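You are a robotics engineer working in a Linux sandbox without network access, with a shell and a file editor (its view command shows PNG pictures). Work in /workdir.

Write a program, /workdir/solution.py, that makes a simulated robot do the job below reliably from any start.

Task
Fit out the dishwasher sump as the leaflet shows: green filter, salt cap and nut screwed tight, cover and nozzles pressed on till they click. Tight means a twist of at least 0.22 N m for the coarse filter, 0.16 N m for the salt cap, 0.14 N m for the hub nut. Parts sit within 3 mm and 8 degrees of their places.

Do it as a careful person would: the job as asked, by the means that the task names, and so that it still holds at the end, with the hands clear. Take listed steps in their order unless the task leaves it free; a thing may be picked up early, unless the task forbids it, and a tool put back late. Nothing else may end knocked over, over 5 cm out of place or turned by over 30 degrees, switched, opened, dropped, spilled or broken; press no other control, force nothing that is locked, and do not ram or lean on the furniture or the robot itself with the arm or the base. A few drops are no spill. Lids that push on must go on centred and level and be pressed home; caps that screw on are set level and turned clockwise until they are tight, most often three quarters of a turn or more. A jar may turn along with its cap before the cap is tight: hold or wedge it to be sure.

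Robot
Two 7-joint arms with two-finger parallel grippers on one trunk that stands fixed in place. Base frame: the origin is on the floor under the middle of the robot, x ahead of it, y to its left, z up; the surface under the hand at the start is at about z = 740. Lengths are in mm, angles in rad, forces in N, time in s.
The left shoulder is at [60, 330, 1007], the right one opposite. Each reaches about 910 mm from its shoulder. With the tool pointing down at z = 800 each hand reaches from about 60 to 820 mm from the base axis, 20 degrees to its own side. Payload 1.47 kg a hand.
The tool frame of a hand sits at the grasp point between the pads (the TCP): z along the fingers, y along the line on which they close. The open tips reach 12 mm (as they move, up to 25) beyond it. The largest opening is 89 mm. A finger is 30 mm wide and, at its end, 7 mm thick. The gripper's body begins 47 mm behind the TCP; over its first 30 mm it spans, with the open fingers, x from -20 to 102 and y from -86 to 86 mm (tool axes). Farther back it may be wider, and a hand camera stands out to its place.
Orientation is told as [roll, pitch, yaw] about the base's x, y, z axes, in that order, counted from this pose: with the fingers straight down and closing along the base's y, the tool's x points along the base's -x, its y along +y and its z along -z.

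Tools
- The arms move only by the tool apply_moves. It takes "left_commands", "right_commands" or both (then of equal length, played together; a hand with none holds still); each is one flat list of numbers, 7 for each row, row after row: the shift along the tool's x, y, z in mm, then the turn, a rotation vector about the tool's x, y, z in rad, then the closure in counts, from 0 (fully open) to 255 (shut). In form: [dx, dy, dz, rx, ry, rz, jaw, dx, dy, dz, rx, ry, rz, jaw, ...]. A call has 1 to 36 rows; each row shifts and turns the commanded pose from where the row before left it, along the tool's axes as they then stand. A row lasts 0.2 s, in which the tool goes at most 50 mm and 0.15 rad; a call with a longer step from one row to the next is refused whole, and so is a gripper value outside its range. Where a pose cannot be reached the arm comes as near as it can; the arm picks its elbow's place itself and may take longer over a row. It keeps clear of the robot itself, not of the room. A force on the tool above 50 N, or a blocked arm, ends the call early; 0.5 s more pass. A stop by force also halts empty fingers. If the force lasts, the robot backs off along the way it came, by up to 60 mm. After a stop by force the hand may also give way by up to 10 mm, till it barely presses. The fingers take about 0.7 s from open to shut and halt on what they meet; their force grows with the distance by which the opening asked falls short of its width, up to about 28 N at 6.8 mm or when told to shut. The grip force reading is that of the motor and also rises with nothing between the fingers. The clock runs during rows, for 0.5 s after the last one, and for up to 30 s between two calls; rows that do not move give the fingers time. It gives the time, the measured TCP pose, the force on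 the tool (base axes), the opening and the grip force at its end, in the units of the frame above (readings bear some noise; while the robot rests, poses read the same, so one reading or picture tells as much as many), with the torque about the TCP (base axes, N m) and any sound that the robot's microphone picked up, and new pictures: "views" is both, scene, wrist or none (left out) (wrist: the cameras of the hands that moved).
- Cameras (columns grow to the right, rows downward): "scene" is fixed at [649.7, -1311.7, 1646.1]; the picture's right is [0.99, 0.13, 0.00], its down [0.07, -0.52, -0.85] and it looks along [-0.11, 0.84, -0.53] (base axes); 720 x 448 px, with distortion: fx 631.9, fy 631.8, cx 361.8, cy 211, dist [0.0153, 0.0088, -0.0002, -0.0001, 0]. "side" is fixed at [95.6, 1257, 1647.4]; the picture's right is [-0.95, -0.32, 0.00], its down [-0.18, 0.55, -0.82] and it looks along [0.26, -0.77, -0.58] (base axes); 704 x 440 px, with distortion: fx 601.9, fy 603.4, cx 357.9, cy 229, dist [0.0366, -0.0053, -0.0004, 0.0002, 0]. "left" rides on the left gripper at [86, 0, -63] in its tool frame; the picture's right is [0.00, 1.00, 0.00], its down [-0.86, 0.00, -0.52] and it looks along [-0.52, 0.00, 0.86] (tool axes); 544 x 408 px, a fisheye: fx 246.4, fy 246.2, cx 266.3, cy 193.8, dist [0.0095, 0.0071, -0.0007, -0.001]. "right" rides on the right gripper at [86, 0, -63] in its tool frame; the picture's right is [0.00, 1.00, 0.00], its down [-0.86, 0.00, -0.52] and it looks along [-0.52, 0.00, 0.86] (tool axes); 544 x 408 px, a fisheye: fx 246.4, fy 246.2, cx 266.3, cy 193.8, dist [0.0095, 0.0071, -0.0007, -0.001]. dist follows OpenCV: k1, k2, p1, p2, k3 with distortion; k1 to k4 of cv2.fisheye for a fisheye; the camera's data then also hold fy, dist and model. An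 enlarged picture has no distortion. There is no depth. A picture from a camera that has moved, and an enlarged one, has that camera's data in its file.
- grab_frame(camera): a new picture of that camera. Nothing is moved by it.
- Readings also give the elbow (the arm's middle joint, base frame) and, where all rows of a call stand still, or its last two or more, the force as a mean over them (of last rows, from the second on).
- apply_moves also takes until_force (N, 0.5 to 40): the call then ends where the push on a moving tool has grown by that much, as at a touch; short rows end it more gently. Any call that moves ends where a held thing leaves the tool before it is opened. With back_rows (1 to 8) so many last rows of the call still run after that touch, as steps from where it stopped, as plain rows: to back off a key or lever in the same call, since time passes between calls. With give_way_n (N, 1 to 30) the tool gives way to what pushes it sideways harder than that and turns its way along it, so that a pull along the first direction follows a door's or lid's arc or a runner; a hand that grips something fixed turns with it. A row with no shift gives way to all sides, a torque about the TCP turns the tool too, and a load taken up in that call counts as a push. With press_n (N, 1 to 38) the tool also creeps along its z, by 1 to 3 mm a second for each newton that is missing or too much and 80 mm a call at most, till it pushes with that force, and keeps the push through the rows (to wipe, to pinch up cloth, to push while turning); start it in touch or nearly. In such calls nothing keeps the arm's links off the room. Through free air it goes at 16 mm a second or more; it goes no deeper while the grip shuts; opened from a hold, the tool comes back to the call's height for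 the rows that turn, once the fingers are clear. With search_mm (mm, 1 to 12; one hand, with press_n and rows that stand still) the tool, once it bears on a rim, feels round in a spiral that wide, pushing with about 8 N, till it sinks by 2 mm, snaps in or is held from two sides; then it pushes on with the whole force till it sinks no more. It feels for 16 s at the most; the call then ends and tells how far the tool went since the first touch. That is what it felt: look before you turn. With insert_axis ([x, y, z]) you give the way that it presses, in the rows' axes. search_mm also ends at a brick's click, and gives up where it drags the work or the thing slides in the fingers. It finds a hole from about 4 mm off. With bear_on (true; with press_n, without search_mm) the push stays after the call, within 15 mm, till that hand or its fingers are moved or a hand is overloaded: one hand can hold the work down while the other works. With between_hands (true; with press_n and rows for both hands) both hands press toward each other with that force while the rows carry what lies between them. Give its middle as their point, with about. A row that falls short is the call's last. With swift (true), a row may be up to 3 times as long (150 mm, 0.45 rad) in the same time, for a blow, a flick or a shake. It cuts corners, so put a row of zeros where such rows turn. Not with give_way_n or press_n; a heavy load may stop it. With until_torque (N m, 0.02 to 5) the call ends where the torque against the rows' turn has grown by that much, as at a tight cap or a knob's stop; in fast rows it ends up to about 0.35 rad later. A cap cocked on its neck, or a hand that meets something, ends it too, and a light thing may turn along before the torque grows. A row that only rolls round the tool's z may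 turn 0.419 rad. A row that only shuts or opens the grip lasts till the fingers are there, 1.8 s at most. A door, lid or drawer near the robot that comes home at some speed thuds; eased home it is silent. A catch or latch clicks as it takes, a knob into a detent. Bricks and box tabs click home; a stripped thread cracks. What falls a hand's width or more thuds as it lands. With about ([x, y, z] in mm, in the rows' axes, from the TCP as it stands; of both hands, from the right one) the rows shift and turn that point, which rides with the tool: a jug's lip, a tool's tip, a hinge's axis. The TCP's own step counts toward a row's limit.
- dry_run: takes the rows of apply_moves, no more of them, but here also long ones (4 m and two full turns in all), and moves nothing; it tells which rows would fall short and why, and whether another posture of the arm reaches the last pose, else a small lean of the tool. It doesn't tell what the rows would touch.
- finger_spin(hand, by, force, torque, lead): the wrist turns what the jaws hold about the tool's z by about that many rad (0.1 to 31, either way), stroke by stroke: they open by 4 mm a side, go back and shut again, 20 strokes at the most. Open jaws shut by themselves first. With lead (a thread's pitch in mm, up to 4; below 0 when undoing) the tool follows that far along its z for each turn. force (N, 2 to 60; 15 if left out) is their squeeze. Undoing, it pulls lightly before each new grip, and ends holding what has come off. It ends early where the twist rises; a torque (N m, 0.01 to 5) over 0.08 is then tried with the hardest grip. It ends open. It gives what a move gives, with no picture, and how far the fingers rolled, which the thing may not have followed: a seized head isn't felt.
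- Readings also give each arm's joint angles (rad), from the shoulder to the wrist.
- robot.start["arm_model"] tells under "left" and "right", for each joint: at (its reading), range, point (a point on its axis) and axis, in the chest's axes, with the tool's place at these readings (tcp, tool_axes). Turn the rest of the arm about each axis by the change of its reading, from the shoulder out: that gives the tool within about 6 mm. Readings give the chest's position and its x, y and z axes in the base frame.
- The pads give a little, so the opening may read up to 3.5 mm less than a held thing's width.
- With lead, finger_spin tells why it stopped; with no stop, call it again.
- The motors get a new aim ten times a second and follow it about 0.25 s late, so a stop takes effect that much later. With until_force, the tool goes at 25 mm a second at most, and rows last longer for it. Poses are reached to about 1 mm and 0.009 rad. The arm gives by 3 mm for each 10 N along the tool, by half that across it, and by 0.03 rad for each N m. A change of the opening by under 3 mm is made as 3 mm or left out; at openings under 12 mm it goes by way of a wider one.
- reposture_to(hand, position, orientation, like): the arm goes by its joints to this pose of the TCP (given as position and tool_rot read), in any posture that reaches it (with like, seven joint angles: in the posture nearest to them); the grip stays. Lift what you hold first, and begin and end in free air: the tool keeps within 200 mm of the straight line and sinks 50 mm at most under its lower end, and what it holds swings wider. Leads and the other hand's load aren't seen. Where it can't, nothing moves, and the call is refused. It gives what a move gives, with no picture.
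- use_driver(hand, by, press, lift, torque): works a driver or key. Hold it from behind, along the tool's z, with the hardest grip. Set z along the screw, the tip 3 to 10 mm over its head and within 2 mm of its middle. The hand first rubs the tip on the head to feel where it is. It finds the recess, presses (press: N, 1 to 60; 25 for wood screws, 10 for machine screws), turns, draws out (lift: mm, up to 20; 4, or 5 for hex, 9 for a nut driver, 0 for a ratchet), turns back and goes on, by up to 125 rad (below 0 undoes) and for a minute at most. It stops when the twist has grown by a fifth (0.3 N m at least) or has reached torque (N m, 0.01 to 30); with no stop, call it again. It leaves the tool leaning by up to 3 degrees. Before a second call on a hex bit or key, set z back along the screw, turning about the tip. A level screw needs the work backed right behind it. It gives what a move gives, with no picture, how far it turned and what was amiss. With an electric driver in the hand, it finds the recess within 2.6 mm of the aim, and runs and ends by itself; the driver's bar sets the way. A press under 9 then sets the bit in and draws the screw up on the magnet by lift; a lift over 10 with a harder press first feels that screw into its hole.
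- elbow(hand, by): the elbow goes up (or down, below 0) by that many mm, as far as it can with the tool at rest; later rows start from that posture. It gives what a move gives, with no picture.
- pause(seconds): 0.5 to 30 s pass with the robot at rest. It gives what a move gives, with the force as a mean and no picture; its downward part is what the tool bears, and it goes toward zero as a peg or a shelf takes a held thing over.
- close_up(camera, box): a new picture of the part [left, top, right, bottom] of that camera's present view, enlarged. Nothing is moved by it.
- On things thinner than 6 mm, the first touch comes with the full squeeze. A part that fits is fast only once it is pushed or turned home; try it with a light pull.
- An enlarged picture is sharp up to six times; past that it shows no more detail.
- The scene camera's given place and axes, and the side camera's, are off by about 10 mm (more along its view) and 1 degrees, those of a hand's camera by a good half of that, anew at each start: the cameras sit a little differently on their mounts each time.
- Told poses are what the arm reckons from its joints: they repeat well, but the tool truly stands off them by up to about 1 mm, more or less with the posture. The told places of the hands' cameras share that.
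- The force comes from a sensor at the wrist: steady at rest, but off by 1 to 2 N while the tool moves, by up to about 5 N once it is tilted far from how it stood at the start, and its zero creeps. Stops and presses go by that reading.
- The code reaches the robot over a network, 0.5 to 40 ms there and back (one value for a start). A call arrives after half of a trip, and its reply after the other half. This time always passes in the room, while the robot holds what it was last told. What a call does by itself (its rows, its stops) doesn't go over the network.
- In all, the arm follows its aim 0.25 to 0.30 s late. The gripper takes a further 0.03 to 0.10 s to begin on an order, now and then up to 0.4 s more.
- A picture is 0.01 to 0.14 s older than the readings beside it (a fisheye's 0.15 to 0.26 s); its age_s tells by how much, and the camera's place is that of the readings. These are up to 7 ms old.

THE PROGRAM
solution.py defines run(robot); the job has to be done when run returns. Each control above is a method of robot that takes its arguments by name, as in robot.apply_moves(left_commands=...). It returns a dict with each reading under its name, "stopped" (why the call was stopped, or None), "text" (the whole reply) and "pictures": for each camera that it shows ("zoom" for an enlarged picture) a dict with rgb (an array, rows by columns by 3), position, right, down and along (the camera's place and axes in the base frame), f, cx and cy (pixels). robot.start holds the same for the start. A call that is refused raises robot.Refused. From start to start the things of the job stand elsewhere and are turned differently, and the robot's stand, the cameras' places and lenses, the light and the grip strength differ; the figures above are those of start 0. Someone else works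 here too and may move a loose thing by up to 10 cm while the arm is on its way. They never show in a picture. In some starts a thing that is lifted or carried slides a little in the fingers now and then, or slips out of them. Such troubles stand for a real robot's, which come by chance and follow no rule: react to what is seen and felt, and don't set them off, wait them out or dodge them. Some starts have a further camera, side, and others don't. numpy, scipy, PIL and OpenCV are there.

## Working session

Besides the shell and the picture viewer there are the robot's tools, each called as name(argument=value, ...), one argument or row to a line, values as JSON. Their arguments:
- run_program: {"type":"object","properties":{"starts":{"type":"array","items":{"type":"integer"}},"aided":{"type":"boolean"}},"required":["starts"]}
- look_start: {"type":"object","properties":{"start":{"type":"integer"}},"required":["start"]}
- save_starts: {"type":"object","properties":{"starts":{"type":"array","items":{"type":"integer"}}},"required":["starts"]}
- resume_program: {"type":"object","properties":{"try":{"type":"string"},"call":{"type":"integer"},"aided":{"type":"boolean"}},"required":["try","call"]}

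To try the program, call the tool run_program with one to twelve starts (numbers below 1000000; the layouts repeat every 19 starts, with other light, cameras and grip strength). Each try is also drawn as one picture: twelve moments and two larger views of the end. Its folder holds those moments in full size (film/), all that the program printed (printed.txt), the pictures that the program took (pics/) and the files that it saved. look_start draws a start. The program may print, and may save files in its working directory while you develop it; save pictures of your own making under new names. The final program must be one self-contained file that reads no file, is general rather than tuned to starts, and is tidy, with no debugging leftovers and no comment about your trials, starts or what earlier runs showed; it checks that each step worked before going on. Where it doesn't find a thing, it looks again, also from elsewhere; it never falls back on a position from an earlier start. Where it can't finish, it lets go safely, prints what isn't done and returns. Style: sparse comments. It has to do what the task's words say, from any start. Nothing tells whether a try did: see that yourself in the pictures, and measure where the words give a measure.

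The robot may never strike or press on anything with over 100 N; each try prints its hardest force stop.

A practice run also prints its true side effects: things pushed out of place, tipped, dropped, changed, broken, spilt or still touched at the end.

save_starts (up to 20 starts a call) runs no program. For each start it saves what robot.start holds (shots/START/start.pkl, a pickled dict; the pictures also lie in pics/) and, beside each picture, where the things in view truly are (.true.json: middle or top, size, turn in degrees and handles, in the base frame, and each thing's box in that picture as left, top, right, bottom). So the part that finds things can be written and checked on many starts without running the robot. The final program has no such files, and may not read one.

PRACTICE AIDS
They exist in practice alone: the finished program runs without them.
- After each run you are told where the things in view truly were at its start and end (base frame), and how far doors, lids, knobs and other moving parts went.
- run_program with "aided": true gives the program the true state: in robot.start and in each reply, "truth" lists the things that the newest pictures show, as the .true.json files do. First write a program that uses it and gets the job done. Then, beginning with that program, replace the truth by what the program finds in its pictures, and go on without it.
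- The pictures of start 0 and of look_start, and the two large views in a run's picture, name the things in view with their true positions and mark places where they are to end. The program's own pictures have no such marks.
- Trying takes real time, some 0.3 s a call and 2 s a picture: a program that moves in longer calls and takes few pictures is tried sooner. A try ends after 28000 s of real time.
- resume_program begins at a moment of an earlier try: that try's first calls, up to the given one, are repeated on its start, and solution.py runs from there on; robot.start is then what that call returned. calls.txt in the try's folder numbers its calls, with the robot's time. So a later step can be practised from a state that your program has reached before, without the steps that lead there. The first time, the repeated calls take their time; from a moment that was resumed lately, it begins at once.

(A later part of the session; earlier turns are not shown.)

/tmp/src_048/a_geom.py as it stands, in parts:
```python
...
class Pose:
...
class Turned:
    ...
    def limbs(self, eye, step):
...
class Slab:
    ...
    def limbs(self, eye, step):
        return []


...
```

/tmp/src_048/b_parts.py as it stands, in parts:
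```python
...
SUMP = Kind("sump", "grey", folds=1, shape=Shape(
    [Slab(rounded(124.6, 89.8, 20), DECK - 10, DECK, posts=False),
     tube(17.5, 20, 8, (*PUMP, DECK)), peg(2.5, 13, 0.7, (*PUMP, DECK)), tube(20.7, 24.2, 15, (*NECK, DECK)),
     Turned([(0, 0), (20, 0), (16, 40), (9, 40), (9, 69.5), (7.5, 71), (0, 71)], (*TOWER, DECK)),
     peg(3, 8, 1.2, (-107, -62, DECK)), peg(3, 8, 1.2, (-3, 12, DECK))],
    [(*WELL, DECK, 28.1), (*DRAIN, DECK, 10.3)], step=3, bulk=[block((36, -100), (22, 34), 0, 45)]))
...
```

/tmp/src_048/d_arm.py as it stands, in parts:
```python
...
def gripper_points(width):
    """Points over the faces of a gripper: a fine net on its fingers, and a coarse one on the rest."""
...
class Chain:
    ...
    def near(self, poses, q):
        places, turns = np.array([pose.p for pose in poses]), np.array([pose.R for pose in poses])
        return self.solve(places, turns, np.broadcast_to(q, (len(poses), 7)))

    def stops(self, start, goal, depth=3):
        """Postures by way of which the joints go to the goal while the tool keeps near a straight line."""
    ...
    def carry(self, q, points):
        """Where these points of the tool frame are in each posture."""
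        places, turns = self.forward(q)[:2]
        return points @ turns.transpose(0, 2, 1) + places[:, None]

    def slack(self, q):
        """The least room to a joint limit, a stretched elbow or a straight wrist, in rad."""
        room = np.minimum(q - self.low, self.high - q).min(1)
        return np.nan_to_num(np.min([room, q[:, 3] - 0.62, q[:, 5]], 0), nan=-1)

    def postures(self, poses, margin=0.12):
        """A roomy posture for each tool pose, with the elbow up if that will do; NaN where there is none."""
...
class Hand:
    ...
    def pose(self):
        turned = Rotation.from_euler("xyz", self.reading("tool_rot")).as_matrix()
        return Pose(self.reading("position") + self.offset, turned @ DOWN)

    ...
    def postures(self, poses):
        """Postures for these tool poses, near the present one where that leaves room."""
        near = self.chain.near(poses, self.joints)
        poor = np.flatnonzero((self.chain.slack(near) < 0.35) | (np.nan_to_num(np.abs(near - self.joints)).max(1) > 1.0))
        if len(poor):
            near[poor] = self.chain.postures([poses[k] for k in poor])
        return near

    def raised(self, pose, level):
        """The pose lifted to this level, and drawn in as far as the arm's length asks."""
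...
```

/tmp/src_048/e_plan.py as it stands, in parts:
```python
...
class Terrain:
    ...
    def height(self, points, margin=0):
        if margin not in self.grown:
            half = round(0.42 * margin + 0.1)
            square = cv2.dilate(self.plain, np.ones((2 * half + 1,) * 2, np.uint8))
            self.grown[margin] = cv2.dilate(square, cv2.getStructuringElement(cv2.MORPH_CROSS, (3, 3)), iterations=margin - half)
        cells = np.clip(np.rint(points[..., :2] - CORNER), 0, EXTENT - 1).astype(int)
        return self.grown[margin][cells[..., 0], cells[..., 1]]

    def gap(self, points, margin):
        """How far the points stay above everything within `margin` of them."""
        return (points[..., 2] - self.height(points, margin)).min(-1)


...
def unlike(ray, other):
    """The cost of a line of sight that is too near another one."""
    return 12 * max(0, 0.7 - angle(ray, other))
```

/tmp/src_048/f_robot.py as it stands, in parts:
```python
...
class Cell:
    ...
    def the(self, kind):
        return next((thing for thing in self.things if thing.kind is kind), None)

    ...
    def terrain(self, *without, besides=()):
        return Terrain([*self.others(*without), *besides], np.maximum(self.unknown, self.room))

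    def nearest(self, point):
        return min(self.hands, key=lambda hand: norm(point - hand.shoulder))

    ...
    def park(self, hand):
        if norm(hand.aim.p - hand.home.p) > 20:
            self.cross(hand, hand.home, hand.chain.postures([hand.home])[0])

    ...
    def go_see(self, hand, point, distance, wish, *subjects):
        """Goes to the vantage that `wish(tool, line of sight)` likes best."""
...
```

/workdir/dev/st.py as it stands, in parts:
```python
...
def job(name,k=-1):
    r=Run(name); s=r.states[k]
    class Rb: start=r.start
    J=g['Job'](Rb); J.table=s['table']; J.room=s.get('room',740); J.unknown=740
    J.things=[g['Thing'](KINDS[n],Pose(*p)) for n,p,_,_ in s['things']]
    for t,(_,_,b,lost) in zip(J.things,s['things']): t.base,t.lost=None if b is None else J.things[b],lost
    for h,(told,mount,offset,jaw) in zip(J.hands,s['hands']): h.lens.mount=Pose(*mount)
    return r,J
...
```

run_program(
  starts=[108,109,110,111,112,113,116,117],
)

```text
start 108: the program ran to its end; ended at 1913 s after 1406 calls; force stops 0; side effects: none; picture: runs/050_start108/film.png
truly, at the start (base frame, mm): dishwasher sump middle [600.0, -16.0, 805.0], turned 14.0 degrees; pump impeller middle [465.0, 155.0, 750.0], turned 134.0 degrees; check valve middle [665.0, 307.0, 762.0], turned 123.0 degrees; sieve plate middle [754.0, 490.0, 759.0], turned 28.0 degrees; fine filter middle [604.0, 534.0, 774.0], turned 160.0 degrees; bearing ring middle [610.0, -305.0, 757.0], turned -90.0 degrees; spare spray arm middle [547.0, -459.0, 754.0], turned 166.0 degrees; pump cover middle [641.0, 179.0, 752.0], turned 52.0 degrees; coarse filter middle [613.0, 373.0, 778.0], turned -92.0 degrees; salt cap middle [482.0, 390.0,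 757.0], turned -124.0 degrees; hub nut middle [697.0, -225.0, 756.0], turned 109.0 degrees; orange nozzle middle [624.0, -256.0, 757.0], turned -25.0 degrees; teal nozzle middle [483.0, -189.0, 757.0], turned -155.0 degrees; teal nozzle middle [519.0, -362.0, 757.0], turned 50.0 degrees; teal nozzle middle [637.0, -365.0, 757.0], turned 137.0 degrees; teal nozzle middle [428.0, 40.0, 749.0], turned 83.0 degrees
truly, at the end (base frame, mm): dishwasher sump middle [600.0, -15.0, 805.0], turned 14.0 degrees; pump impeller middle [645.0, -48.0, 810.0], turned 99.0 degrees; check valve middle [700.0, -35.0, 804.0], turned 104.0 degrees; sieve plate middle [549.0, -42.0, 809.0], turned 14.0 degrees; fine filter middle [550.0, -42.0, 784.0], turned 102.0 degrees; bearing ring middle [585.0, 42.0, 842.0], turned -55.0 degrees; spare spray arm middle [584.0, 42.0, 853.0], turned -166.0 degrees; pump cover middle [645.0, -48.0, 813.0], turned 35.0 degrees; coarse filter middle [550.0, -42.0, 804.0], turned 13.0 degrees; salt cap middle [666.0, 57.0, 809.0], turned 50.0 degrees; hub nut middle [585.0, 43.0, 870.0], turned -41.0 degrees; orange nozzle middle [454.0, 9.0, 863.0], turned -116.0 degrees; teal nozzle middle [676.0, 66.0, 863.0], turned -52.0 degrees; teal nozzle middle [493.0, 19.0, 863.0], turned -113.0 degrees; teal nozzle middle [638.0, 56.0, 863.0], turned -83.0 degrees; teal nozzle middle [531.0, 29.0, 863.0], turned 44.0 degrees
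The salt cap is tight at 0.37 N m.
The coarse filter is tight at 0.48 N m.
The hub nut is tight at 0.25 N m.
Setback: no free way was found for the right hand.
Setback: no free way was found for the right hand.
Setback: no free way was found for the right hand.

start 109: the program ran to its end; ended at 1546 s after 1238 calls; force stops 0; side effects: none; picture: runs/050_start109/film.png
truly, at the start (base frame, mm): dishwasher sump middle [464.0, 68.0, 805.0], turned -123.0 degrees; pump impeller middle [352.0, 459.0, 758.0], turned 151.0 degrees; check valve middle [483.0, 282.0, 762.0], turned 68.0 degrees; sieve plate middle [648.0, 470.0, 760.0], turned -131.0 degrees; fine filter middle [481.0, 538.0, 776.0], turned 14.0 degrees; bearing ring middle [508.0, -260.0, 757.0], turned -89.0 degrees; spare spray arm middle [588.0, -392.0, 756.0], turned -5.0 degrees; pump cover middle [620.0, 308.0, 760.0], turned 134.0 degrees; coarse filter middle [451.0, 379.0, 778.0], turned -170.0 degrees; salt cap middle [363.0, 341.0, 757.0], turned -44.0 degrees; hub nut middle [620.0, -167.0, 756.0], turned -79.0 degrees; orange nozzle middle [312.0, -297.0, 749.0], turned -31.0 degrees; teal nozzle middle [474.0, -94.0, 749.0], turned 145.0 degrees; teal nozzle middle [400.0, -340.0, 757.0], turned -93.0 degrees; teal nozzle middle [496.0, -323.0, 757.0], turned -15.0 degrees; teal nozzle middle [467.0, -186.0, 757.0], turned 62.0 degrees
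truly, at the end (base frame, mm): dishwasher sump middle [464.0, 68.0, 805.0], turned -123.0 degrees; pump impeller middle [409.0, 62.0, 810.0], turned 94.0 degrees; check valve middle [378.0, 15.0, 804.0], turned 31.0 degrees; sieve plate middle [484.0, 121.0, 809.0], turned -123.0 degrees; fine filter middle [484.0, 121.0, 784.0], turned -53.0 degrees; bearing ring middle [514.0, 35.0, 842.0], turned -58.0 degrees; spare spray arm middle [514.0, 36.0, 853.0], turned 58.0 degrees; pump cover middle [409.0, 61.0, 813.0], turned 97.0 degrees; coarse filter middle [483.0, 121.0, 804.0], turned -126.0 degrees; salt cap middle [465.0, -30.0, 809.0], turned 120.0 degrees; hub nut middle [515.0, 35.0, 870.0], turned 129.0 degrees; orange nozzle middle [586.0, 149.0, 863.0], turned -85.0 degrees; teal nozzle middle [543.0, 82.0, 863.0], turned -72.0 degrees; teal nozzle middle [565.0, 116.0, 863.0], turned 132.0 degrees; teal nozzle middle [463.0, -44.0, 863.0], turned 0.0 degrees; teal nozzle middle [485.0, -11.0, 863.0], turned -78.0 degrees
The salt cap is tight at 0.55 N m.
The coarse filter is tight at 0.71 N m.
The hub nut is tight at 0.23 N m.

start 110: the program ran to its end; ended at 1219 s after 859 calls; force stops 0; side effects: none; picture: runs/050_start110/film.png
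truly, at the start (base frame, mm): dishwasher sump middle [515.0, 110.0, 805.0], turned -90.0 degrees; pump impeller middle [718.0, 425.0, 750.0], turned 128.0 degrees; check valve middle [647.0, 166.0, 754.0], turned 161.0 degrees; sieve plate middle [520.0, 566.0, 756.0], turned -88.0 degrees; fine filter middle [316.0, 547.0, 774.0], turned 86.0 degrees; bearing ring middle [507.0, -197.0, 757.0], turned -88.0 degrees; spare spray arm middle [563.0, -365.0, 754.0], turned -137.0 degrees; pump cover middle [469.0, 310.0, 760.0], turned -81.0 degrees; coarse filter middle [478.0, 419.0, 778.0], turned -89.0 degrees; salt cap middle [564.0, 370.0, 757.0], turned 92.0 degrees; hub nut middle [335.0, -73.0, 753.0], turned 88.0 degrees; orange nozzle middle [558.0, -108.0, 757.0], turned -9.0 degrees; teal nozzle middle [512.0, -130.0, 757.0], turned -132.0 degrees; teal nozzle middle [365.0, 79.0, 749.0], turned -162.0 degrees; teal nozzle middle [327.0, -234.0, 749.0], turned -43.0 degrees; teal nozzle middle [387.0, 116.0, 749.0], turned 72.0 degrees
truly, at the end (base frame, mm): dishwasher sump middle [515.0, 110.0, 805.0], turned -90.0 degrees; pump impeller middle [472.0, 75.0, 810.0], turned 91.0 degrees; check valve middle [472.0, 19.0, 804.0], turned 141.0 degrees; sieve plate middle [502.0, 165.0, 809.0], turned -90.0 degrees; fine filter middle [502.0, 166.0, 784.0], turned 6.0 degrees; bearing ring middle [576.0, -11.0, 742.0], turned -95.0 degrees; spare spray arm middle [563.0, -365.0, 754.0], turned -137.0 degrees; pump cover middle [472.0, 74.0, 813.0], turned -106.0 degrees; coarse filter middle [502.0, 165.0, 804.0], turned -92.0 degrees; salt cap middle [569.0, 28.0, 809.0], turned 89.0 degrees; hub nut middle [335.0, -73.0, 753.0], turned 88.0 degrees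; orange nozzle middle [381.0, -19.0, 749.0], turned 90.0 degrees; teal nozzle middle [509.0, -132.0, 757.0], turned -136.0 degrees; teal nozzle middle [380.0, 180.0, 749.0], turned -150.0 degrees; teal nozzle middle [327.0, -234.0, 749.0], turned -42.0 degrees; teal nozzle middle [397.0, 359.0, 757.0], turned -150.0 degrees
Setback: the salt cap slipped in the fingers.
Setback: the salt cap slipped from the fingers.
The salt cap is tight at 0.58 N m.
The coarse filter is tight at 0.53 N m.
Setback: the bearing ring slipped from the fingers.
Setback: no way was found to take the bearing ring.
Setback: no way was found to take the bearing ring.
Setback: no way was found to take the bearing ring.
Setback: no way was found to take the bearing ring.
Setback: no way was found to take the bearing ring.
Setback: no way was found to take the bearing ring.
Setback: no way was found to take the bearing ring.
Gave up: no way was found to take the bearing ring. Not done: bearing ring, spray arm, hub nut, teal nozzle, teal nozzle, teal nozzle, teal nozzle, orange nozzle, orange nozzle.

start 111: the program ran to its end; ended at 1639 s after 1286 calls; force stops 0; side effects: none; picture: runs/050_start111/film.png
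truly, at the start (base frame, mm): dishwasher sump middle [589.0, -73.0, 805.0], turned -112.0 degrees; pump impeller middle [647.0, 227.0, 758.0], turned 93.0 degrees; check valve middle [738.0, 162.0, 754.0], turned -77.0 degrees; sieve plate middle [567.0, 407.0, 756.0], turned -161.0 degrees; fine filter middle [399.0, 411.0, 775.0], turned -85.0 degrees; bearing ring middle [576.0, -421.0, 757.0], turned -92.0 degrees; spare spray arm middle [563.0, -510.0, 756.0], turned -2.0 degrees; pump cover middle [409.0, 228.0, 760.0], turned -48.0 degrees; coarse filter middle [557.0, 247.0, 778.0], turned 64.0 degrees; salt cap middle [390.0, -62.0, 749.0], turned -41.0 degrees; hub nut middle [399.0, -417.0, 754.0], turned -78.0 degrees; orange nozzle middle [388.0, -379.0, 749.0], turned -115.0 degrees; teal nozzle middle [472.0, -256.0, 749.0], turned -112.0 degrees; teal nozzle middle [561.0, -261.0, 749.0], turned -160.0 degrees; teal nozzle middle [406.0, -181.0, 749.0], turned 84.0 degrees; teal nozzle middle [467.0, -587.0, 749.0], turned -41.0 degrees
truly, at the end (base frame, mm): dishwasher sump middle [589.0, -74.0, 805.0], turned -112.0 degrees; pump impeller middle [536.0, -91.0, 810.0], turned 59.0 degrees; check valve middle [515.0, -142.0, 804.0], turned -106.0 degrees; sieve plate middle [597.0, -17.0, 809.0], turned -112.0 degrees; fine filter middle [597.0, -18.0, 784.0], turned 170.0 degrees; bearing ring middle [645.0, -95.0, 842.0], turned -56.0 degrees; spare spray arm middle [645.0, -96.0, 853.0], turned 68.0 degrees; pump cover middle [536.0, -91.0, 813.0], turned -74.0 degrees; coarse filter middle [597.0, -18.0, 804.0], turned 70.0 degrees; salt cap middle [609.0, -170.0, 809.0], turned 117.0 degrees; hub nut middle [645.0, -96.0, 870.0],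 turned -136.0 degrees; orange nozzle middle [594.0, -221.0, 863.0], turned -45.0 degrees; teal nozzle middle [665.0, -45.0, 863.0], turned 113.0 degrees; teal nozzle middle [624.0, -147.0, 863.0], turned 173.0 degrees; teal nozzle middle [680.0, -8.0, 863.0], turned 139.0 degrees; teal nozzle middle [609.0, -184.0, 863.0], turned 72.0 degrees
The salt cap is tight at 0.53 N m.
The coarse filter is tight at 0.38 N m.
The hub nut is tight at 0.26 N m.

start 112: the program ran to its end; ended at 1760 s after 1332 calls; force stops 0; side effects: none; picture: runs/050_start112/film.png
truly, at the start (base frame, mm): dishwasher sump middle [560.0, -29.0, 805.0], turned -91.0 degrees; pump impeller middle [610.0, 479.0, 750.0], turned -154.0 degrees; check valve middle [712.0, -49.0, 754.0], turned -129.0 degrees; sieve plate middle [766.0, 266.0, 754.0], turned -159.0 degrees; fine filter middle [456.0, 178.0, 778.0], turned 121.0 degrees; bearing ring middle [573.0, -359.0, 757.0], turned -88.0 degrees; spare spray arm middle [622.0, -488.0, 756.0], turned 178.0 degrees; pump cover middle [576.0, 159.0, 760.0], turned 95.0 degrees; coarse filter middle [546.0, 246.0, 778.0], turned -88.0 degrees; salt cap middle [593.0, 387.0, 756.0], turned 151.0 degrees; hub nut middle [651.0, -380.0, 756.0], turned -30.0 degrees; orange nozzle middle [684.0, -292.0, 757.0], turned -19.0 degrees; teal nozzle middle [694.0, -122.0, 749.0], turned 58.0 degrees; teal nozzle middle [414.0, -226.0, 749.0], turned 10.0 degrees; teal nozzle middle [422.0, -91.0, 749.0], turned 76.0 degrees; teal nozzle middle [460.0, -402.0, 757.0], turned -57.0 degrees
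truly, at the end (base frame, mm): dishwasher sump middle [560.0, -29.0, 805.0], turned -91.0 degrees; pump impeller middle [516.0, -64.0, 810.0], turned 148.0 degrees; check valve middle [514.0, -120.0, 804.0], turned -117.0 degrees; sieve plate middle [549.0, 26.0, 809.0], turned 88.0 degrees; fine filter middle [548.0, 26.0, 784.0], turned 111.0 degrees; bearing ring middle [620.0, -30.0, 842.0], turned -55.0 degrees; spare spray arm middle [620.0, -31.0, 853.0], turned -91.0 degrees; pump cover middle [516.0, -64.0, 813.0], turned 72.0 degrees; coarse filter middle [548.0, 26.0, 804.0], turned -91.0 degrees; salt cap middle [612.0, -112.0, 809.0], turned -147.0 degrees; hub nut middle [620.0, -30.0, 870.0], turned 89.0 degrees; orange nozzle middle [616.0, -165.0, 863.0], turned -98.0 degrees; teal nozzle middle [621.0, 24.0, 863.0], turned 159.0 degrees; teal nozzle middle [619.0, -86.0, 863.0], turned -164.0 degrees; teal nozzle middle [618.0, -126.0, 863.0], turned -118.0 degrees; teal nozzle middle [622.0, 64.0, 863.0], turned 141.0 degrees
The salt cap is tight at 0.50 N m.
The coarse filter is tight at 0.47 N m.
Setback: the hub nut is no longer where it was.
The hub nut is tight at 0.25 N m.

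start 113: the program ran to its end; ended at 1611 s after 1253 calls; force stops 0; side effects: none; picture: runs/050_start113/film.png
truly, at the start (base frame, mm): dishwasher sump middle [598.0, -8.0, 805.0], turned 89.0 degrees; pump impeller middle [418.0, 249.0, 758.0], turned -14.0 degrees; check valve middle [348.0, 118.0, 754.0], turned -82.0 degrees; sieve plate middle [620.0, 384.0, 760.0], turned -115.0 degrees; fine filter middle [466.0, 425.0, 775.0], turned -101.0 degrees; bearing ring middle [573.0, -346.0, 757.0], turned -90.0 degrees; spare spray arm middle [563.0, -436.0, 756.0], turned 0.0 degrees; pump cover middle [762.0, 201.0, 752.0], turned 154.0 degrees; coarse filter middle [492.0, 308.0, 778.0], turned 30.0 degrees; salt cap middle [426.0, 11.0, 749.0], turned 146.0 degrees; hub nut middle [522.0, -564.0, 748.0], turned -63.0 degrees; orange nozzle middle [692.0, -160.0, 749.0], turned -1.0 degrees; teal nozzle middle [379.0, -70.0, 749.0], turned -61.0 degrees; teal nozzle middle [499.0, -175.0, 749.0], turned 116.0 degrees; teal nozzle middle [529.0, -510.0, 749.0], turned -145.0 degrees; teal nozzle middle [636.0, -358.0, 757.0], turned -64.0 degrees
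truly, at the end (base frame, mm): dishwasher sump middle [598.0, -9.0, 805.0], turned 89.0 degrees; pump impeller middle [642.0, 26.0, 810.0], turned -30.0 degrees; check valve middle [642.0, 82.0, 804.0], turned -71.0 degrees; sieve plate middle [611.0, -63.0, 809.0], turned -91.0 degrees; fine filter middle [611.0, -64.0, 784.0], turned 149.0 degrees; bearing ring middle [538.0, -7.0, 842.0], turned -52.0 degrees; spare spray arm middle [538.0, -8.0, 853.0], turned 89.0 degrees; pump cover middle [642.0, 27.0, 813.0], turned 132.0 degrees; coarse filter middle [610.0, -64.0, 804.0], turned 88.0 degrees; salt cap middle [545.0, 74.0, 809.0], turned -19.0 degrees; hub nut middle [538.0, -8.0, 870.0], turned -177.0 degrees; orange nozzle middle [540.0, 127.0, 863.0], turned 167.0 degrees; teal nozzle middle [538.0, -63.0, 863.0], turned 172.0 degrees; teal nozzle middle [539.0, 47.0, 863.0], turned 161.0 degrees; teal nozzle middle [537.0, -102.0, 864.0], turned -109.0 degrees; teal nozzle middle [540.0, 87.0, 863.0], turned 144.0 degrees
The salt cap is tight at 0.50 N m.
The coarse filter is tight at 0.42 N m.
The hub nut is tight at 0.25 N m.

start 116: the program ran to its end; ended at 1681 s after 1301 calls; force stops 0; side effects: none; picture: runs/050_start116/film.png
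truly, at the start (base frame, mm): dishwasher sump middle [502.0, 75.0, 805.0], turned -95.0 degrees; pump impeller middle [325.0, 299.0, 754.0], turned 98.0 degrees; check valve middle [519.0, 244.0, 751.0], turned -120.0 degrees; sieve plate middle [656.0, 439.0, 761.0], turned -40.0 degrees; fine filter middle [437.0, 527.0, 778.0], turned 109.0 degrees; bearing ring middle [527.0, -281.0, 757.0], turned -92.0 degrees; spare spray arm middle [585.0, -439.0, 753.0], turned 169.0 degrees; pump cover middle [655.0, 287.0, 760.0], turned -168.0 degrees; coarse filter middle [483.0, 396.0, 778.0], turned -93.0 degrees; salt cap middle [358.0, 437.0, 757.0], turned -37.0 degrees; hub nut middle [346.0, 25.0, 748.0], turned 36.0 degrees; orange nozzle middle [577.0, -104.0, 749.0], turned -76.0 degrees; teal nozzle middle [319.0, -375.0, 749.0], turned 102.0 degrees; teal nozzle middle [505.0, -209.0, 757.0], turned -102.0 degrees; teal nozzle middle [595.0, -304.0, 757.0], turned -7.0 degrees; teal nozzle middle [585.0, -222.0, 757.0], turned -125.0 degrees
truly, at the end (base frame, mm): dishwasher sump middle [502.0, 75.0, 805.0], turned -95.0 degrees; pump impeller middle [456.0, 42.0, 810.0], turned 59.0 degrees; check valve middle [451.0, -12.0, 804.0], turned -150.0 degrees; sieve plate middle [493.0, 131.0, 809.0], turned -95.0 degrees; fine filter middle [494.0, 131.0, 784.0], turned 55.0 degrees; bearing ring middle [561.0, 70.0, 842.0], turned -62.0 degrees; spare spray arm middle [562.0, 71.0, 853.0], turned -95.0 degrees; pump cover middle [456.0, 43.0, 813.0], turned 162.0 degrees; coarse filter middle [493.0, 131.0, 804.0], turned -95.0 degrees; salt cap middle [549.0, -11.0, 809.0], turned 58.0 degrees; hub nut middle [562.0, 70.0, 870.0], turned -129.0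 degrees; orange nozzle middle [573.0, 205.0, 863.0], turned 80.0 degrees; teal nozzle middle [554.0, -24.0, 863.0], turned 104.0 degrees; teal nozzle middle [566.0, 125.0, 863.0], turned 154.0 degrees; teal nozzle middle [570.0, 165.0, 863.0], turned 148.0 degrees; teal nozzle middle [557.0, 16.0, 863.0], turned -116.0 degrees
The salt cap is tight at 0.40 N m.
The coarse filter is tight at 0.49 N m.
The hub nut is tight at 0.35 N m.

start 117: the program ran to its end; ended at 1603 s after 1258 calls; force stops 0; side effects: none; picture: runs/050_start117/film.png
truly, at the start (base frame, mm): dishwasher sump middle [480.0, 80.0, 805.0], turned -89.0 degrees; pump impeller middle [312.0, 81.0, 750.0], turned 27.0 degrees; check valve middle [264.0, 424.0, 751.0], turned 103.0 degrees; sieve plate middle [555.0, 519.0, 757.0], turned 163.0 degrees; fine filter middle [423.0, 530.0, 774.0], turned 32.0 degrees; bearing ring middle [460.0, -255.0, 757.0], turned -90.0 degrees; spare spray arm middle [455.0, -412.0, 755.0], turned -42.0 degrees; pump cover middle [312.0, 294.0, 760.0], turned 70.0 degrees; coarse filter middle [481.0, 332.0, 778.0], turned -167.0 degrees; salt cap middle [308.0, 182.0, 749.0], turned -163.0 degrees; hub nut middle [466.0, -95.0, 748.0], turned -76.0 degrees; orange nozzle middle [315.0, -136.0, 757.0], turned -107.0 degrees; teal nozzle middle [282.0, -33.0, 749.0], turned 29.0 degrees; teal nozzle middle [592.0, -49.0, 749.0], turned 86.0 degrees; teal nozzle middle [315.0, 18.0, 749.0], turned -29.0 degrees; teal nozzle middle [509.0, -224.0, 757.0], turned -168.0 degrees
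truly, at the end (base frame, mm): dishwasher sump middle [480.0, 79.0, 805.0], turned -89.0 degrees; pump impeller middle [438.0, 43.0, 810.0], turned 31.0 degrees; check valve middle [438.0, -13.0, 804.0], turned 178.0 degrees; sieve plate middle [466.0, 134.0, 809.0], turned 91.0 degrees; fine filter middle [466.0, 133.0, 784.0], turned -36.0 degrees; bearing ring middle [540.0, 80.0, 842.0], turned -60.0 degrees; spare spray arm middle [540.0, 80.0, 853.0], turned 91.0 degrees; pump cover middle [438.0, 43.0, 813.0], turned 47.0 degrees; coarse filter middle [466.0, 134.0, 804.0], turned -90.0 degrees; salt cap middle [535.0, -2.0, 809.0], turned -66.0 degrees; hub nut middle [540.0, 80.0, 870.0], turned 160.0 degrees; orange nozzle middle [538.0, 214.0, 863.0], turned 63.0 degrees; teal nozzle middle [539.0, 135.0, 863.0], turned 173.0 degrees; teal nozzle middle [542.0, -15.0, 864.0], turned 129.0 degrees; teal nozzle middle [541.0, 25.0, 863.0], turned -163.0 degrees; teal nozzle middle [539.0, 175.0, 863.0], turned -165.0 degrees
The salt cap is tight at 0.72 N m.
The coarse filter is tight at 0.54 N m.
The hub nut is tight at 0.25 N m.
```

```bash
cd /workdir; awk '/===== bearing ring/{p=1} p' runs/050_start110/log.txt | grep -v 'fit#.*spot' | head -62 | cut -c1-200
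```

```text
 657  869.6 ===== bearing ring cpu 119
 657  869.6 > study right bearing ring
 658  871.0       . r apply 1  [ 250.4 -520.  1059.5] F [-0.5 -0.1  0. ] Tz -0.01 w 88.8 
 659  872.6       . l repos 0  [370.4 329.6 977.1] F [0. 0. 0.] Tz 0.0 w 88.8 
 660  874.4       . l repos 0  [ 249.5  519.8 1060. ] F [-0.2  0.1 -0.2] Tz 0.01 w 88.8 
 661  876.1       . r repos 0  [ 373.6 -355.4  940. ] F [-0.8 -0.3  0.1] Tz -0.02 w 88.8 
 662  878.5       . r repos 0  [ 496.2 -192.2  821.2] F [-0.8  0.1  0.1] Tz -0.02 w 88.8 
 665  882.4       . r repos 0  [ 514.2 -186.4  821.2] F [-0.6  0.1 -0.4] Tz -0.02 w 88.8 
 667  883.5     fit#117 study bearing ring v [112, 113] score 1.01 [ 506.72 -197.3   755.61] tilt 0.2>-176 yaw 90.0 moved [-0.69  0.29  1.76] [ 0.04 -2.31  0.35]
 667  883.5     fit#118 settle bearing ring v [112, 113] score 0.73 [ 506.71 -197.3   755.61] tilt 0.1>-180 yaw 85.1 moved [-0.   -0.    0.61] [ 0.   -0.1  -4.99]
 667  883.5 < study True cpu 0.8
 667  883.5 > settings  bearing ring
 667  883.5 < settings  cpu 0.7
 667  883.5 > pick bearing ring <right cost 0.2 [ 506.67 -197.3   780.74] tilt 0.1>-180 yaw -109.9 w 32+14 q [ 0.32  0.3  -0.03  2.26  0.02  0.58 -0.95]>
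 668  886.7       . r apply 1  [ 514.2 -186.5  821.1] F [-0.6  0.1 -0.4] Tz -0.02 w 46.7 
 669  887.6       . r repos 0  [ 507.  -196.5  820.2] F [-0.9  0.1 -0.2] Tz -0.01 w 46.7 
 670  890.0       . r apply 9 {'until_force': 6} [ 506.9 -197.   780.4] F [-0.8  0.   0. ] Tz -0.01 w 46.7 
 672  891.1     fit#119 pick bearing ring v [114] score 0.73 [ 506.13 -197.31  755.46] tilt 0.2>-176 yaw 85.1 moved [-0.59 -0.01 -0.15] [ 0.01 -0.09  0.01]
 673  892.7       . r apply 1  [ 506.9 -197.1  780.6] F [-0.9 -0.1  0. ] Tz -0.01 w 31.7 
 674  894.1       . r apply 4  [ 507.  -197.2  815.5] F [-0.5 -0.2 -0.5] Tz -0.02 w 31.7 
 676  895.2     fit#120 check_grip bearing ring v [115] score 0.65 [ 506.45 -197.66  790.09] tilt 0.7>149 yaw 85.0 moved [ 0.09 -0.35 -0.07] [-0.39 -0.35  0.  ]
 676  895.2 > insert right
 677  896.4       . r apply 2  [ 506.4 -197.1  865.4] F [-0.6  0.  -0.1] Tz -0.03 w 31.7 
 678  898.2       . r repos 0  [586.3  -4.5 907. ] F [-1.6  4.6 -0.4] Tz -0.01 w 0.0 heard: thud / stopped (right hand): the held thing left the tool; the commanded pose is now the measured one
 678  898.2   ! SETBACK in insert the bearing ring slipped from the fingers
 678  898.2 > withdraw 
 679  899.6       . r apply 4  [587.4  -9.6 947.9] F [-0.5  0.4 -0.6] Tz -0.01 w 0.0 
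 679  899.6 > regain 
 680  902.5       . r repos 0  [ 419.8 -263.6 1003.5] F [-0.7 -0.1 -0.3] Tz -0.01 w 0.0 
 681  904.6       . r repos 0  [ 250.4 -519.7 1059.5] F [-1.2 -0.1 -0.2] Tz -0.01 w 0.0 
 682  906.5       . l repos 0  [ 365.5  265.2 1043.2] F [-0.2  0.1 -0.3] Tz 0.0 w 88.8 
 683  908.9       . l repos 0  [ 479.9   12.8 1027.3] F [-0.3  0.2 -0.3] Tz 0.0 w 88.8 
 686  913.9       . l repos 0  [ 635.7  118.8 1026.6] F [-0.2  0.1 -0.1] Tz 0.0 w 88.8 
 688  915.0     fit#121 regain sump v [116, 117] score 0.52 [527.09 110.17 739.85] tilt 0.0>55 yaw -90.1 moved [-0.13 -0.02 -0.24] [-0.03  0.02 -0.11]
 688  915.0 > search bearing ring
 689  917.5       . r apply 1  [ 250.  -519.6 1059.8] F [-0.5 -0.1  0.1] Tz -0.01 w 88.8 
 690  920.2       . l repos 0  [ 442.2  319.4 1042.4] F [-0.3  0.1 -0.2] Tz 0.0 w 88.8 
 691  923.0       . l repos 0  [ 249.8  519.6 1060.2] F [-0.1  0.  -0.3] Tz -0.01 w 88.8 
 692  925.0       . r repos 0  [ 361.8 -262.1  999.8] F [-0.7  0.1 -0.2] Tz -0.02 w 88.8 
 693  927.5       . r repos 0  [472.9  -7.1 941. ] F [-0.6  0.1 -0.2] Tz -0.02 w 88.8 
 696  934.8       . r repos 0  [ 643.1 -101.9  941.4] F [-0.8  0.  -0.1] Tz -0.02 w 88.8 
 698  935.9 > study right bearing ring
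 699  938.9       . r repos 0  [584.7 -41.1 825.8] F [-0.7 -0.3 -0.3] Tz -0.04 w 88.8 
 700  939.9       . r apply 2  [584.9 -41.5 800.9] F [-0.7 -0.1 -0.5] Tz -0.05 w 88.8 
 703  942.3       . r apply 2  [584.5 -41.5 850. ] F [-0.5  0.1 -0.8] Tz -0.03 w 88.8 
 704  945.2       . r repos 0  [543.7 -61.6 849.7] F [-1.1 -0.2  0. ] Tz -0.01 w 88.8 
 705  948.5       . r repos 0  [504.1 -82.7 851.1] F [-2.5  0.1  0.1] Tz -0.14 w 88.8 
 706  949.6       . r apply 2  [503.3 -82.2 811.2] F [-2.3  0.4  0.2] Tz -0.15 w 88.8 
 708  950.7     fit#126 study bearing ring v [120, 121] score 0.99 [576.53 -11.2  740.63] tilt 0.9>-91 yaw -178.7 moved [-0.04  0.3   0.59] [-0.08 -1.07  1.96]
 708  950.7 < study True cpu 0.8
 708  950.7 > settings  bearing ring
 708  950.7 < settings  cpu 1.0
 708  950.7 > dislodge bearing ring 
 708  950.7 > detour bearing ring 
 708  950.7   ! SETBACK in dislodge no way was found to take the bearing ring
 708  950.7 > withdraw 
 709  953.4       . r apply 4  [504.1 -83.  851.4] F [-2.3  0.3  0. ] Tz -0.16 w 88.8 
 709  953.4 > regain 
 710  955.5       . r repos 0  [ 440.3 -192.4  902.7] F [-2.  -0.1  0.1] Tz 0.09 w 88.8 
 711  956.9       . r repos 0  [ 377.5 -301.7  954.9] F [-1.  -0.3 -0.2] Tz 0.08 w 88.8 
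 712  958.7       . r repos 0  [ 250.2 -519.8 1059.8] F [-0.6  0.3 -0.5] Tz -0.02 w 88.8 
 713  965.3       . l repos 0  [ 465.3  199.9 1026.4] F [-0.1  0.3  0. ] Tz 0.01 w 88.8 
```

View /workdir/runs/050_start110/film.png

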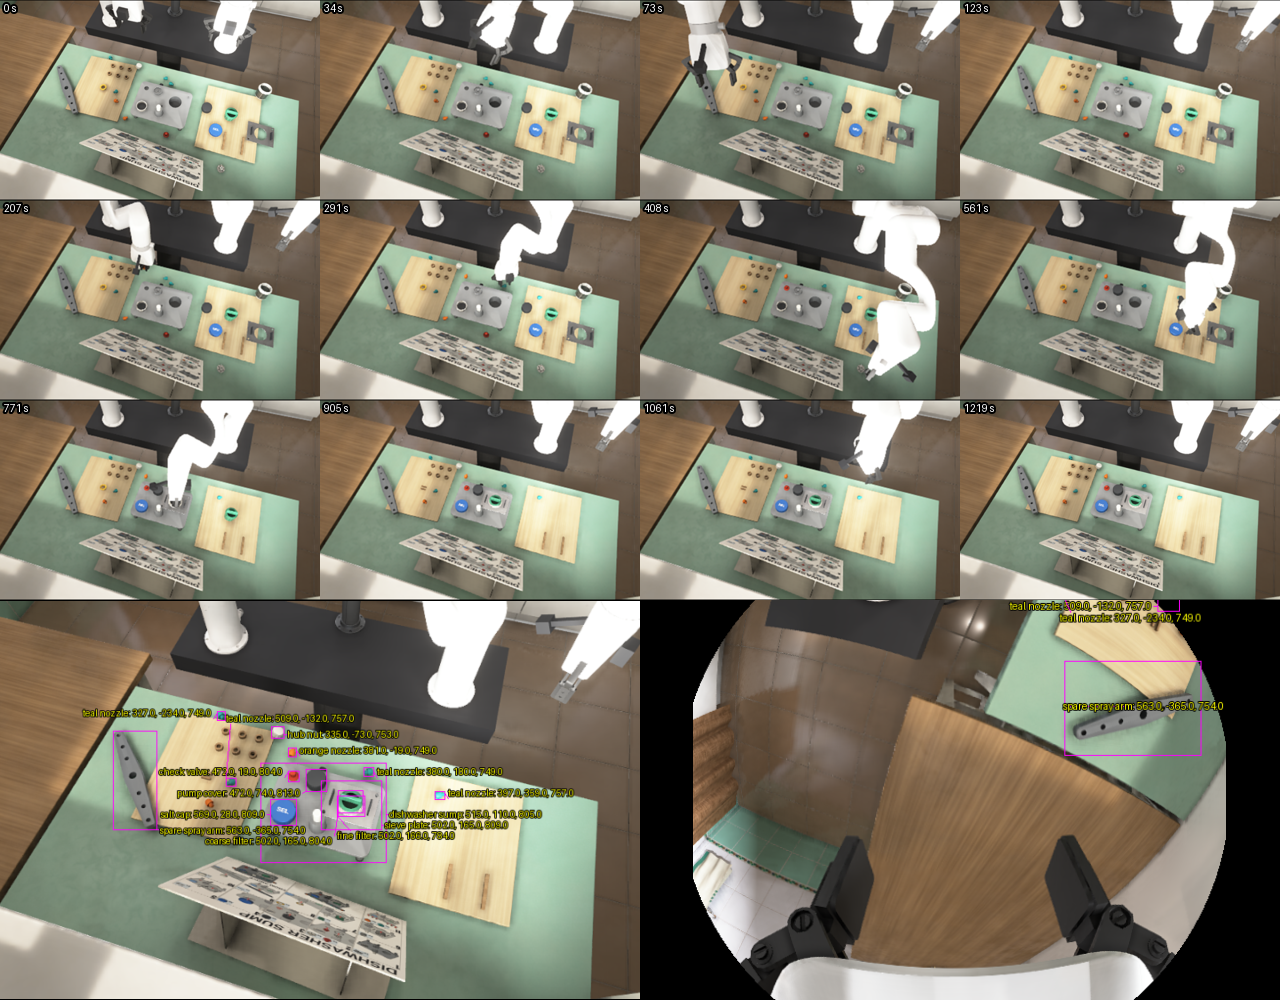

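```bash
cd /workdir; ./py dev/ov.py 050_start110 /tmp/o.png -c 4 -s 450 v118-119 126; grep -h "slipped from\|heard: thud" runs/*/log.txt | grep -v SETBACK | cut -c1-140 | tail -30; grep -c "slipped from" runs/04[4-9]*/printed.txt runs/05*/printed.txt | grep -v ":0"
```

```text
 942 1324.2       . l apply 4  [651.5  92.3 972.8] F [-0.2  0.3 -0.6] Tz -0.01 w 0.0 heard: thud / stopped in row 4 (left hand): the held th
1244 1651.5       . r repos 0  [ 363.8 -284.   939.3] F [-1.4  2.6  0.4] Tz 0.12 w 0.0 heard: thud / stopped (right hand): the held thing le
 678  898.2       . r repos 0  [586.3  -4.5 907. ] F [-1.6  4.6 -0.4] Tz -0.01 w 0.0 heard: thud / stopped (right hand): the held thing left
runs/044_start50/printed.txt:1
runs/046_start52/printed.txt:1
runs/047_start60/printed.txt:1
runs/047_start74/printed.txt:2
runs/048_start81/printed.txt:1
runs/048_start93/printed.txt:1
runs/049_start105/printed.txt:1
runs/049_start106/printed.txt:1
runs/050_start110/printed.txt:2
```

View /tmp/o.png

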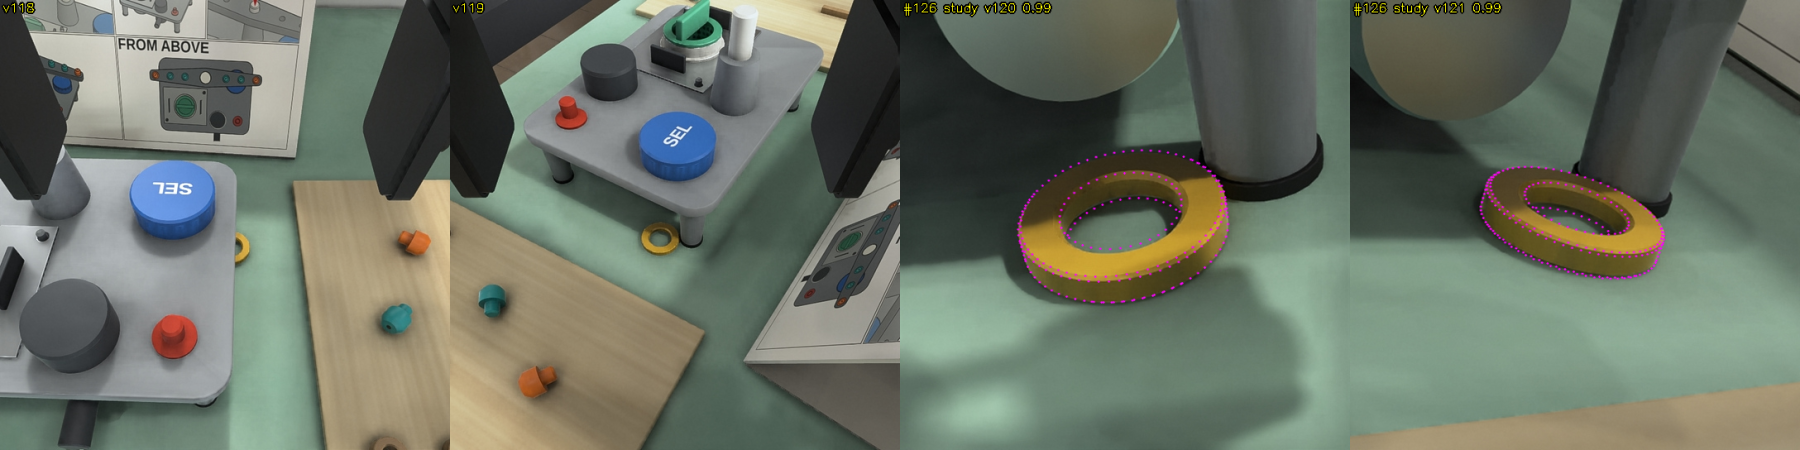

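```bash
cd /workdir; grep -B9 -A1 "SETBACK" runs/050_start108/log.txt | grep -v "fit#" | cut -c1-230 | head -48
```

```text
 824 1164.8 > study right teal nozzle
 825 1171.0       . l repos 0  [ 331.1  223.7 1007.5] F [ 0.7 -0.3 -0.2] Tz 0.0 w 88.9 
 826 1173.1       . l repos 0  [ 249.8  520.2 1059.9] F [ 0.8 -0.6 -0.1] Tz 0.0 w 88.9 
 827 1174.8       . r repos 0  [ 339.  -280.3  943.3] F [ 0.3 -0.7 -0.7] Tz -0.01 w 88.9 
 828 1176.5       . r repos 0  [429.3 -40.9 827.7] F [ 0.6 -1.  -0.8] Tz 0.04 w 88.9 
 829 1177.5       . r apply 2  [429.5 -41.3 802.5] F [ 0.7 -0.9 -0.7] Tz 0.04 w 88.9 
 831 1178.6   ! SETBACK in study no free way was found for the right hand
 831 1178.6   ! SETBACK in search no free way was found for the right hand
 831 1178.6 > withdraw 
 832 1180.4       . r apply 4  [429.2 -40.8 842.6] F [ 0.5 -0.8 -1.2] Tz 0.03 w 88.9 
 832 1180.4 > regain 
 832 1180.4   ! SETBACK in regain no free way was found for the right hand
 832 1180.4 > withdraw 
--
 838 1193.6       . r repos 0  [ 589.4 -110.8 1024. ] F [ 0.2 -0.7 -0.6] Tz -0.01 w 88.9 
 840 1194.7 > settings  teal nozzle
 840 1194.7 < settings  cpu 0.6
 840 1194.7 > study right teal nozzle
 841 1199.1       . r repos 0  [ 519.3 -195.3 1042. ] F [ 1.1 -0.9 -0.9] Tz 0.04 w 88.9 
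 842 1201.0       . r repos 0  [ 449.7 -280.7 1059.1] F [ 0.3 -0.8 -1. ] Tz -0.01 w 88.9 
 842 1201.0   ! SETBACK in study no free way was found for the right hand
 842 1201.0 > withdraw 
```

```bash
cd /workdir; cat > /tmp/a7.py <<'E'
from st import *
import sys,time
def fake(J):
    def setq(h,q,pose):
        h.readings=dict(h.readings); h.readings[h.side+'_joint angles']=q; h.aim=pose
    for h in J.hands:
        h.go=lambda *p,pace=0,h=h: setq(h,h.chain.near([p[-1]],h.joints)[0],p[-1])
        h.glide=lambda goal,q,h=h: setq(h,q,goal)
        h.set_jaws=lambda w:None; h.rest=lambda:None
        setq(h,h.chain.postures([h.home])[0],h.home)
    return setq
tot=collections.Counter()
for name in sys.argv[1:]:
    r,J=job(name,10); setq=fake(J); J.daring=0
    c=J.cross
    def cross(h,goal,q):
        tot['cross']+=1
        try: c(h,goal,q)
        except Refusal:
            tot['refused']+=1; raise
    J.cross=cross
    rng=np.random.default_rng(1); sump=J.the(SUMP)
    for k in range(14):
        p=sump.pose(np.r_[rng.uniform(-1,1,2)*[230,190],8])
        if J.terrain().height(p,15)>750 or p[0]<250: continue
        h=J.nearest(p); first=None
        try:
            J.go_see(h,p,160,lambda t,ray:0); first=p-h.aim(h.lens.mount.p)
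            J.go_see(h,p,160,lambda t,ray:unlike(ray,first)); J.park(h); tot['ok']+=1
        except Setback as e:
            tot['fail']+=1; print(name,p,h.side,e,h.aim.p,h.joints,flush=True); setq(h,h.chain.postures([h.home])[0],h.home)
        h.shunned=[]
print(tot)
E
time ./py /tmp/a7.py 050_start108 050_start109 050_start111 050_start112 050_start113 050_start116 050_start117 048_start78 048_start81
```

```text
050_start108 [494.6  83.1 748.1] left no free way was found for the left hand [ 450.  280. 1060.] [-1.3 -0.7  1.   2.   0.6  1.6  2.7]
Counter({'cross': 208, 'ok': 68, 'refused': 2, 'fail': 1})
real	0m48.928s
user	0m46.220s
sys	0m1.582s
```

```bash
cd /workdir; cat > /tmp/a8.py <<'E'
exec(open('/tmp/a7.py').read().split('tot=')[0])
np.set_printoptions(precision=2,suppress=True,linewidth=200)
r,J=job('050_start108',10); setq=fake(J)
for i,s in enumerate(r.states): print(i,s['call'],end='; ')
vs=[(n,m) for n,m in enumerate(r.views) if 826<m['call']<860]
for n,m in vs: print(n,m['call'],m['side'],m['tool'][0],m['tool'][1][:,2],m['tool'][1][:,0])
h=J.hands[1]; m=vs[0][1]; P=Pose(*m['tool']); setq(h,h.chain.postures([h.home])[0],h.home); q=h.postures([P])[0]; print(q,h.chain.low,h.chain.high)
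for level in range(800,1200,50):
    e=h.chain.near([h.raised(P,level)],q); print(level,e,h.chain.slack(e))
qm=h.chain.postures([h.midway])[0]; print(qm)
t=J.terrain(); fingers,body=gripper_points(89); pts=np.r_[fingers[::5],body]
for level in range(825,1200,50):
    s=h.chain.near([h.raised(P,level)],q)[0]; e=h.chain.near([h.raised(h.midway,level)],qm)[0]
    st=h.chain.stops(s,e); path=np.concatenate([np.linspace(a,b,24) for a,b in zip([s]+st,st)])
    print(level,len(st),t.gap(h.chain.carry(path,pts),15).min(),t.gap(h.chain.limbs(path),50).min())
E
./py /tmp/a8.py
```

```text
0 107; 1 207; 2 253; 3 312; 4 399; 5 439; 6 498; 7 575; 8 628; 9 716; 10 805; 11 1034; 12 1098; 13 1161; 14 1223; 15 1297; 135 831 right [429.57 -41.37 802.47] [ 0.26  0.19 -0.95] [-0.76 -0.57 -0.32]
136 837 right [459.97  54.73 993.47] [ 0.17 -0.27 -0.95] [-0.99 -0.05 -0.16]
137 840 right [ 589.67 -110.47 1023.97] [-0. -0. -1.] [ 0.02 -1.    0.  ]
138 846 right [ 568.77 -144.37  998.77] [-0.17  0.27 -0.95] [-0.49 -0.85 -0.16]
139 849 right [457.47  24.73 998.47] [ 0.28  0.17 -0.95] [-0.85  0.5  -0.16]
140 852 right [433.07 -67.57 857.77] [ 0.  0. -1.] [-0.39 -0.92 -0.  ]
141 857 right [419.17  -2.37 857.87] [ 0. -0. -1.] [-0.92  0.39 -0.  ]
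[-0.44  0.35  0.99  2.45 -0.99  0.29 -2.38] [-3.05 -2.02 -3.05 -0.05 -3.05 -1.66 -3.05] [3.05 2.06 3.05 3.16 3.05 3.11 3.05]
800 [[-0.44  0.35  0.99  2.45 -0.99  0.29 -2.38]] [0.29]
850 [[-0.35  0.05  1.    2.51 -0.16  0.28 -3.  ]] [0.05]
900 [[-0.32 -0.17  1.    2.46  0.28  0.46 -3.32]] [-0.27]
950 [[-0.36 -0.34  1.    2.38  0.46  0.66 -3.46]] [-0.4]
1000 [[-0.45 -0.48  1.    2.28  0.57  0.87 -3.54]] [-0.49]
1050 [[-0.56 -0.6   1.    2.16  0.65  1.07 -3.61]] [-0.55]
1100 [[-0.75 -0.75  1.    2.01  0.77  1.31 -3.69]] [-0.64]
1150 [[-1.   -0.92  0.95  1.83  0.94  1.61 -3.79]] [-0.74]
[-1.28 -0.75  1.    2.03  0.61  1.58  2.71]
825 2 -38.22118873689851 269.74687156926984
875 2 12.62644508558094 319.7460287520437
925 1 65.02814652913275 369.74590592892264
975 1 112.7396138652482 419.745899863545
1025 1 161.4017115081166 463.62101858356573
1075 1 209.20167058534912 489.6499440780283
1125 1 257.4012257916743 470.54543738092934
1175 1 307.4768891686749 476.9273482484391
```

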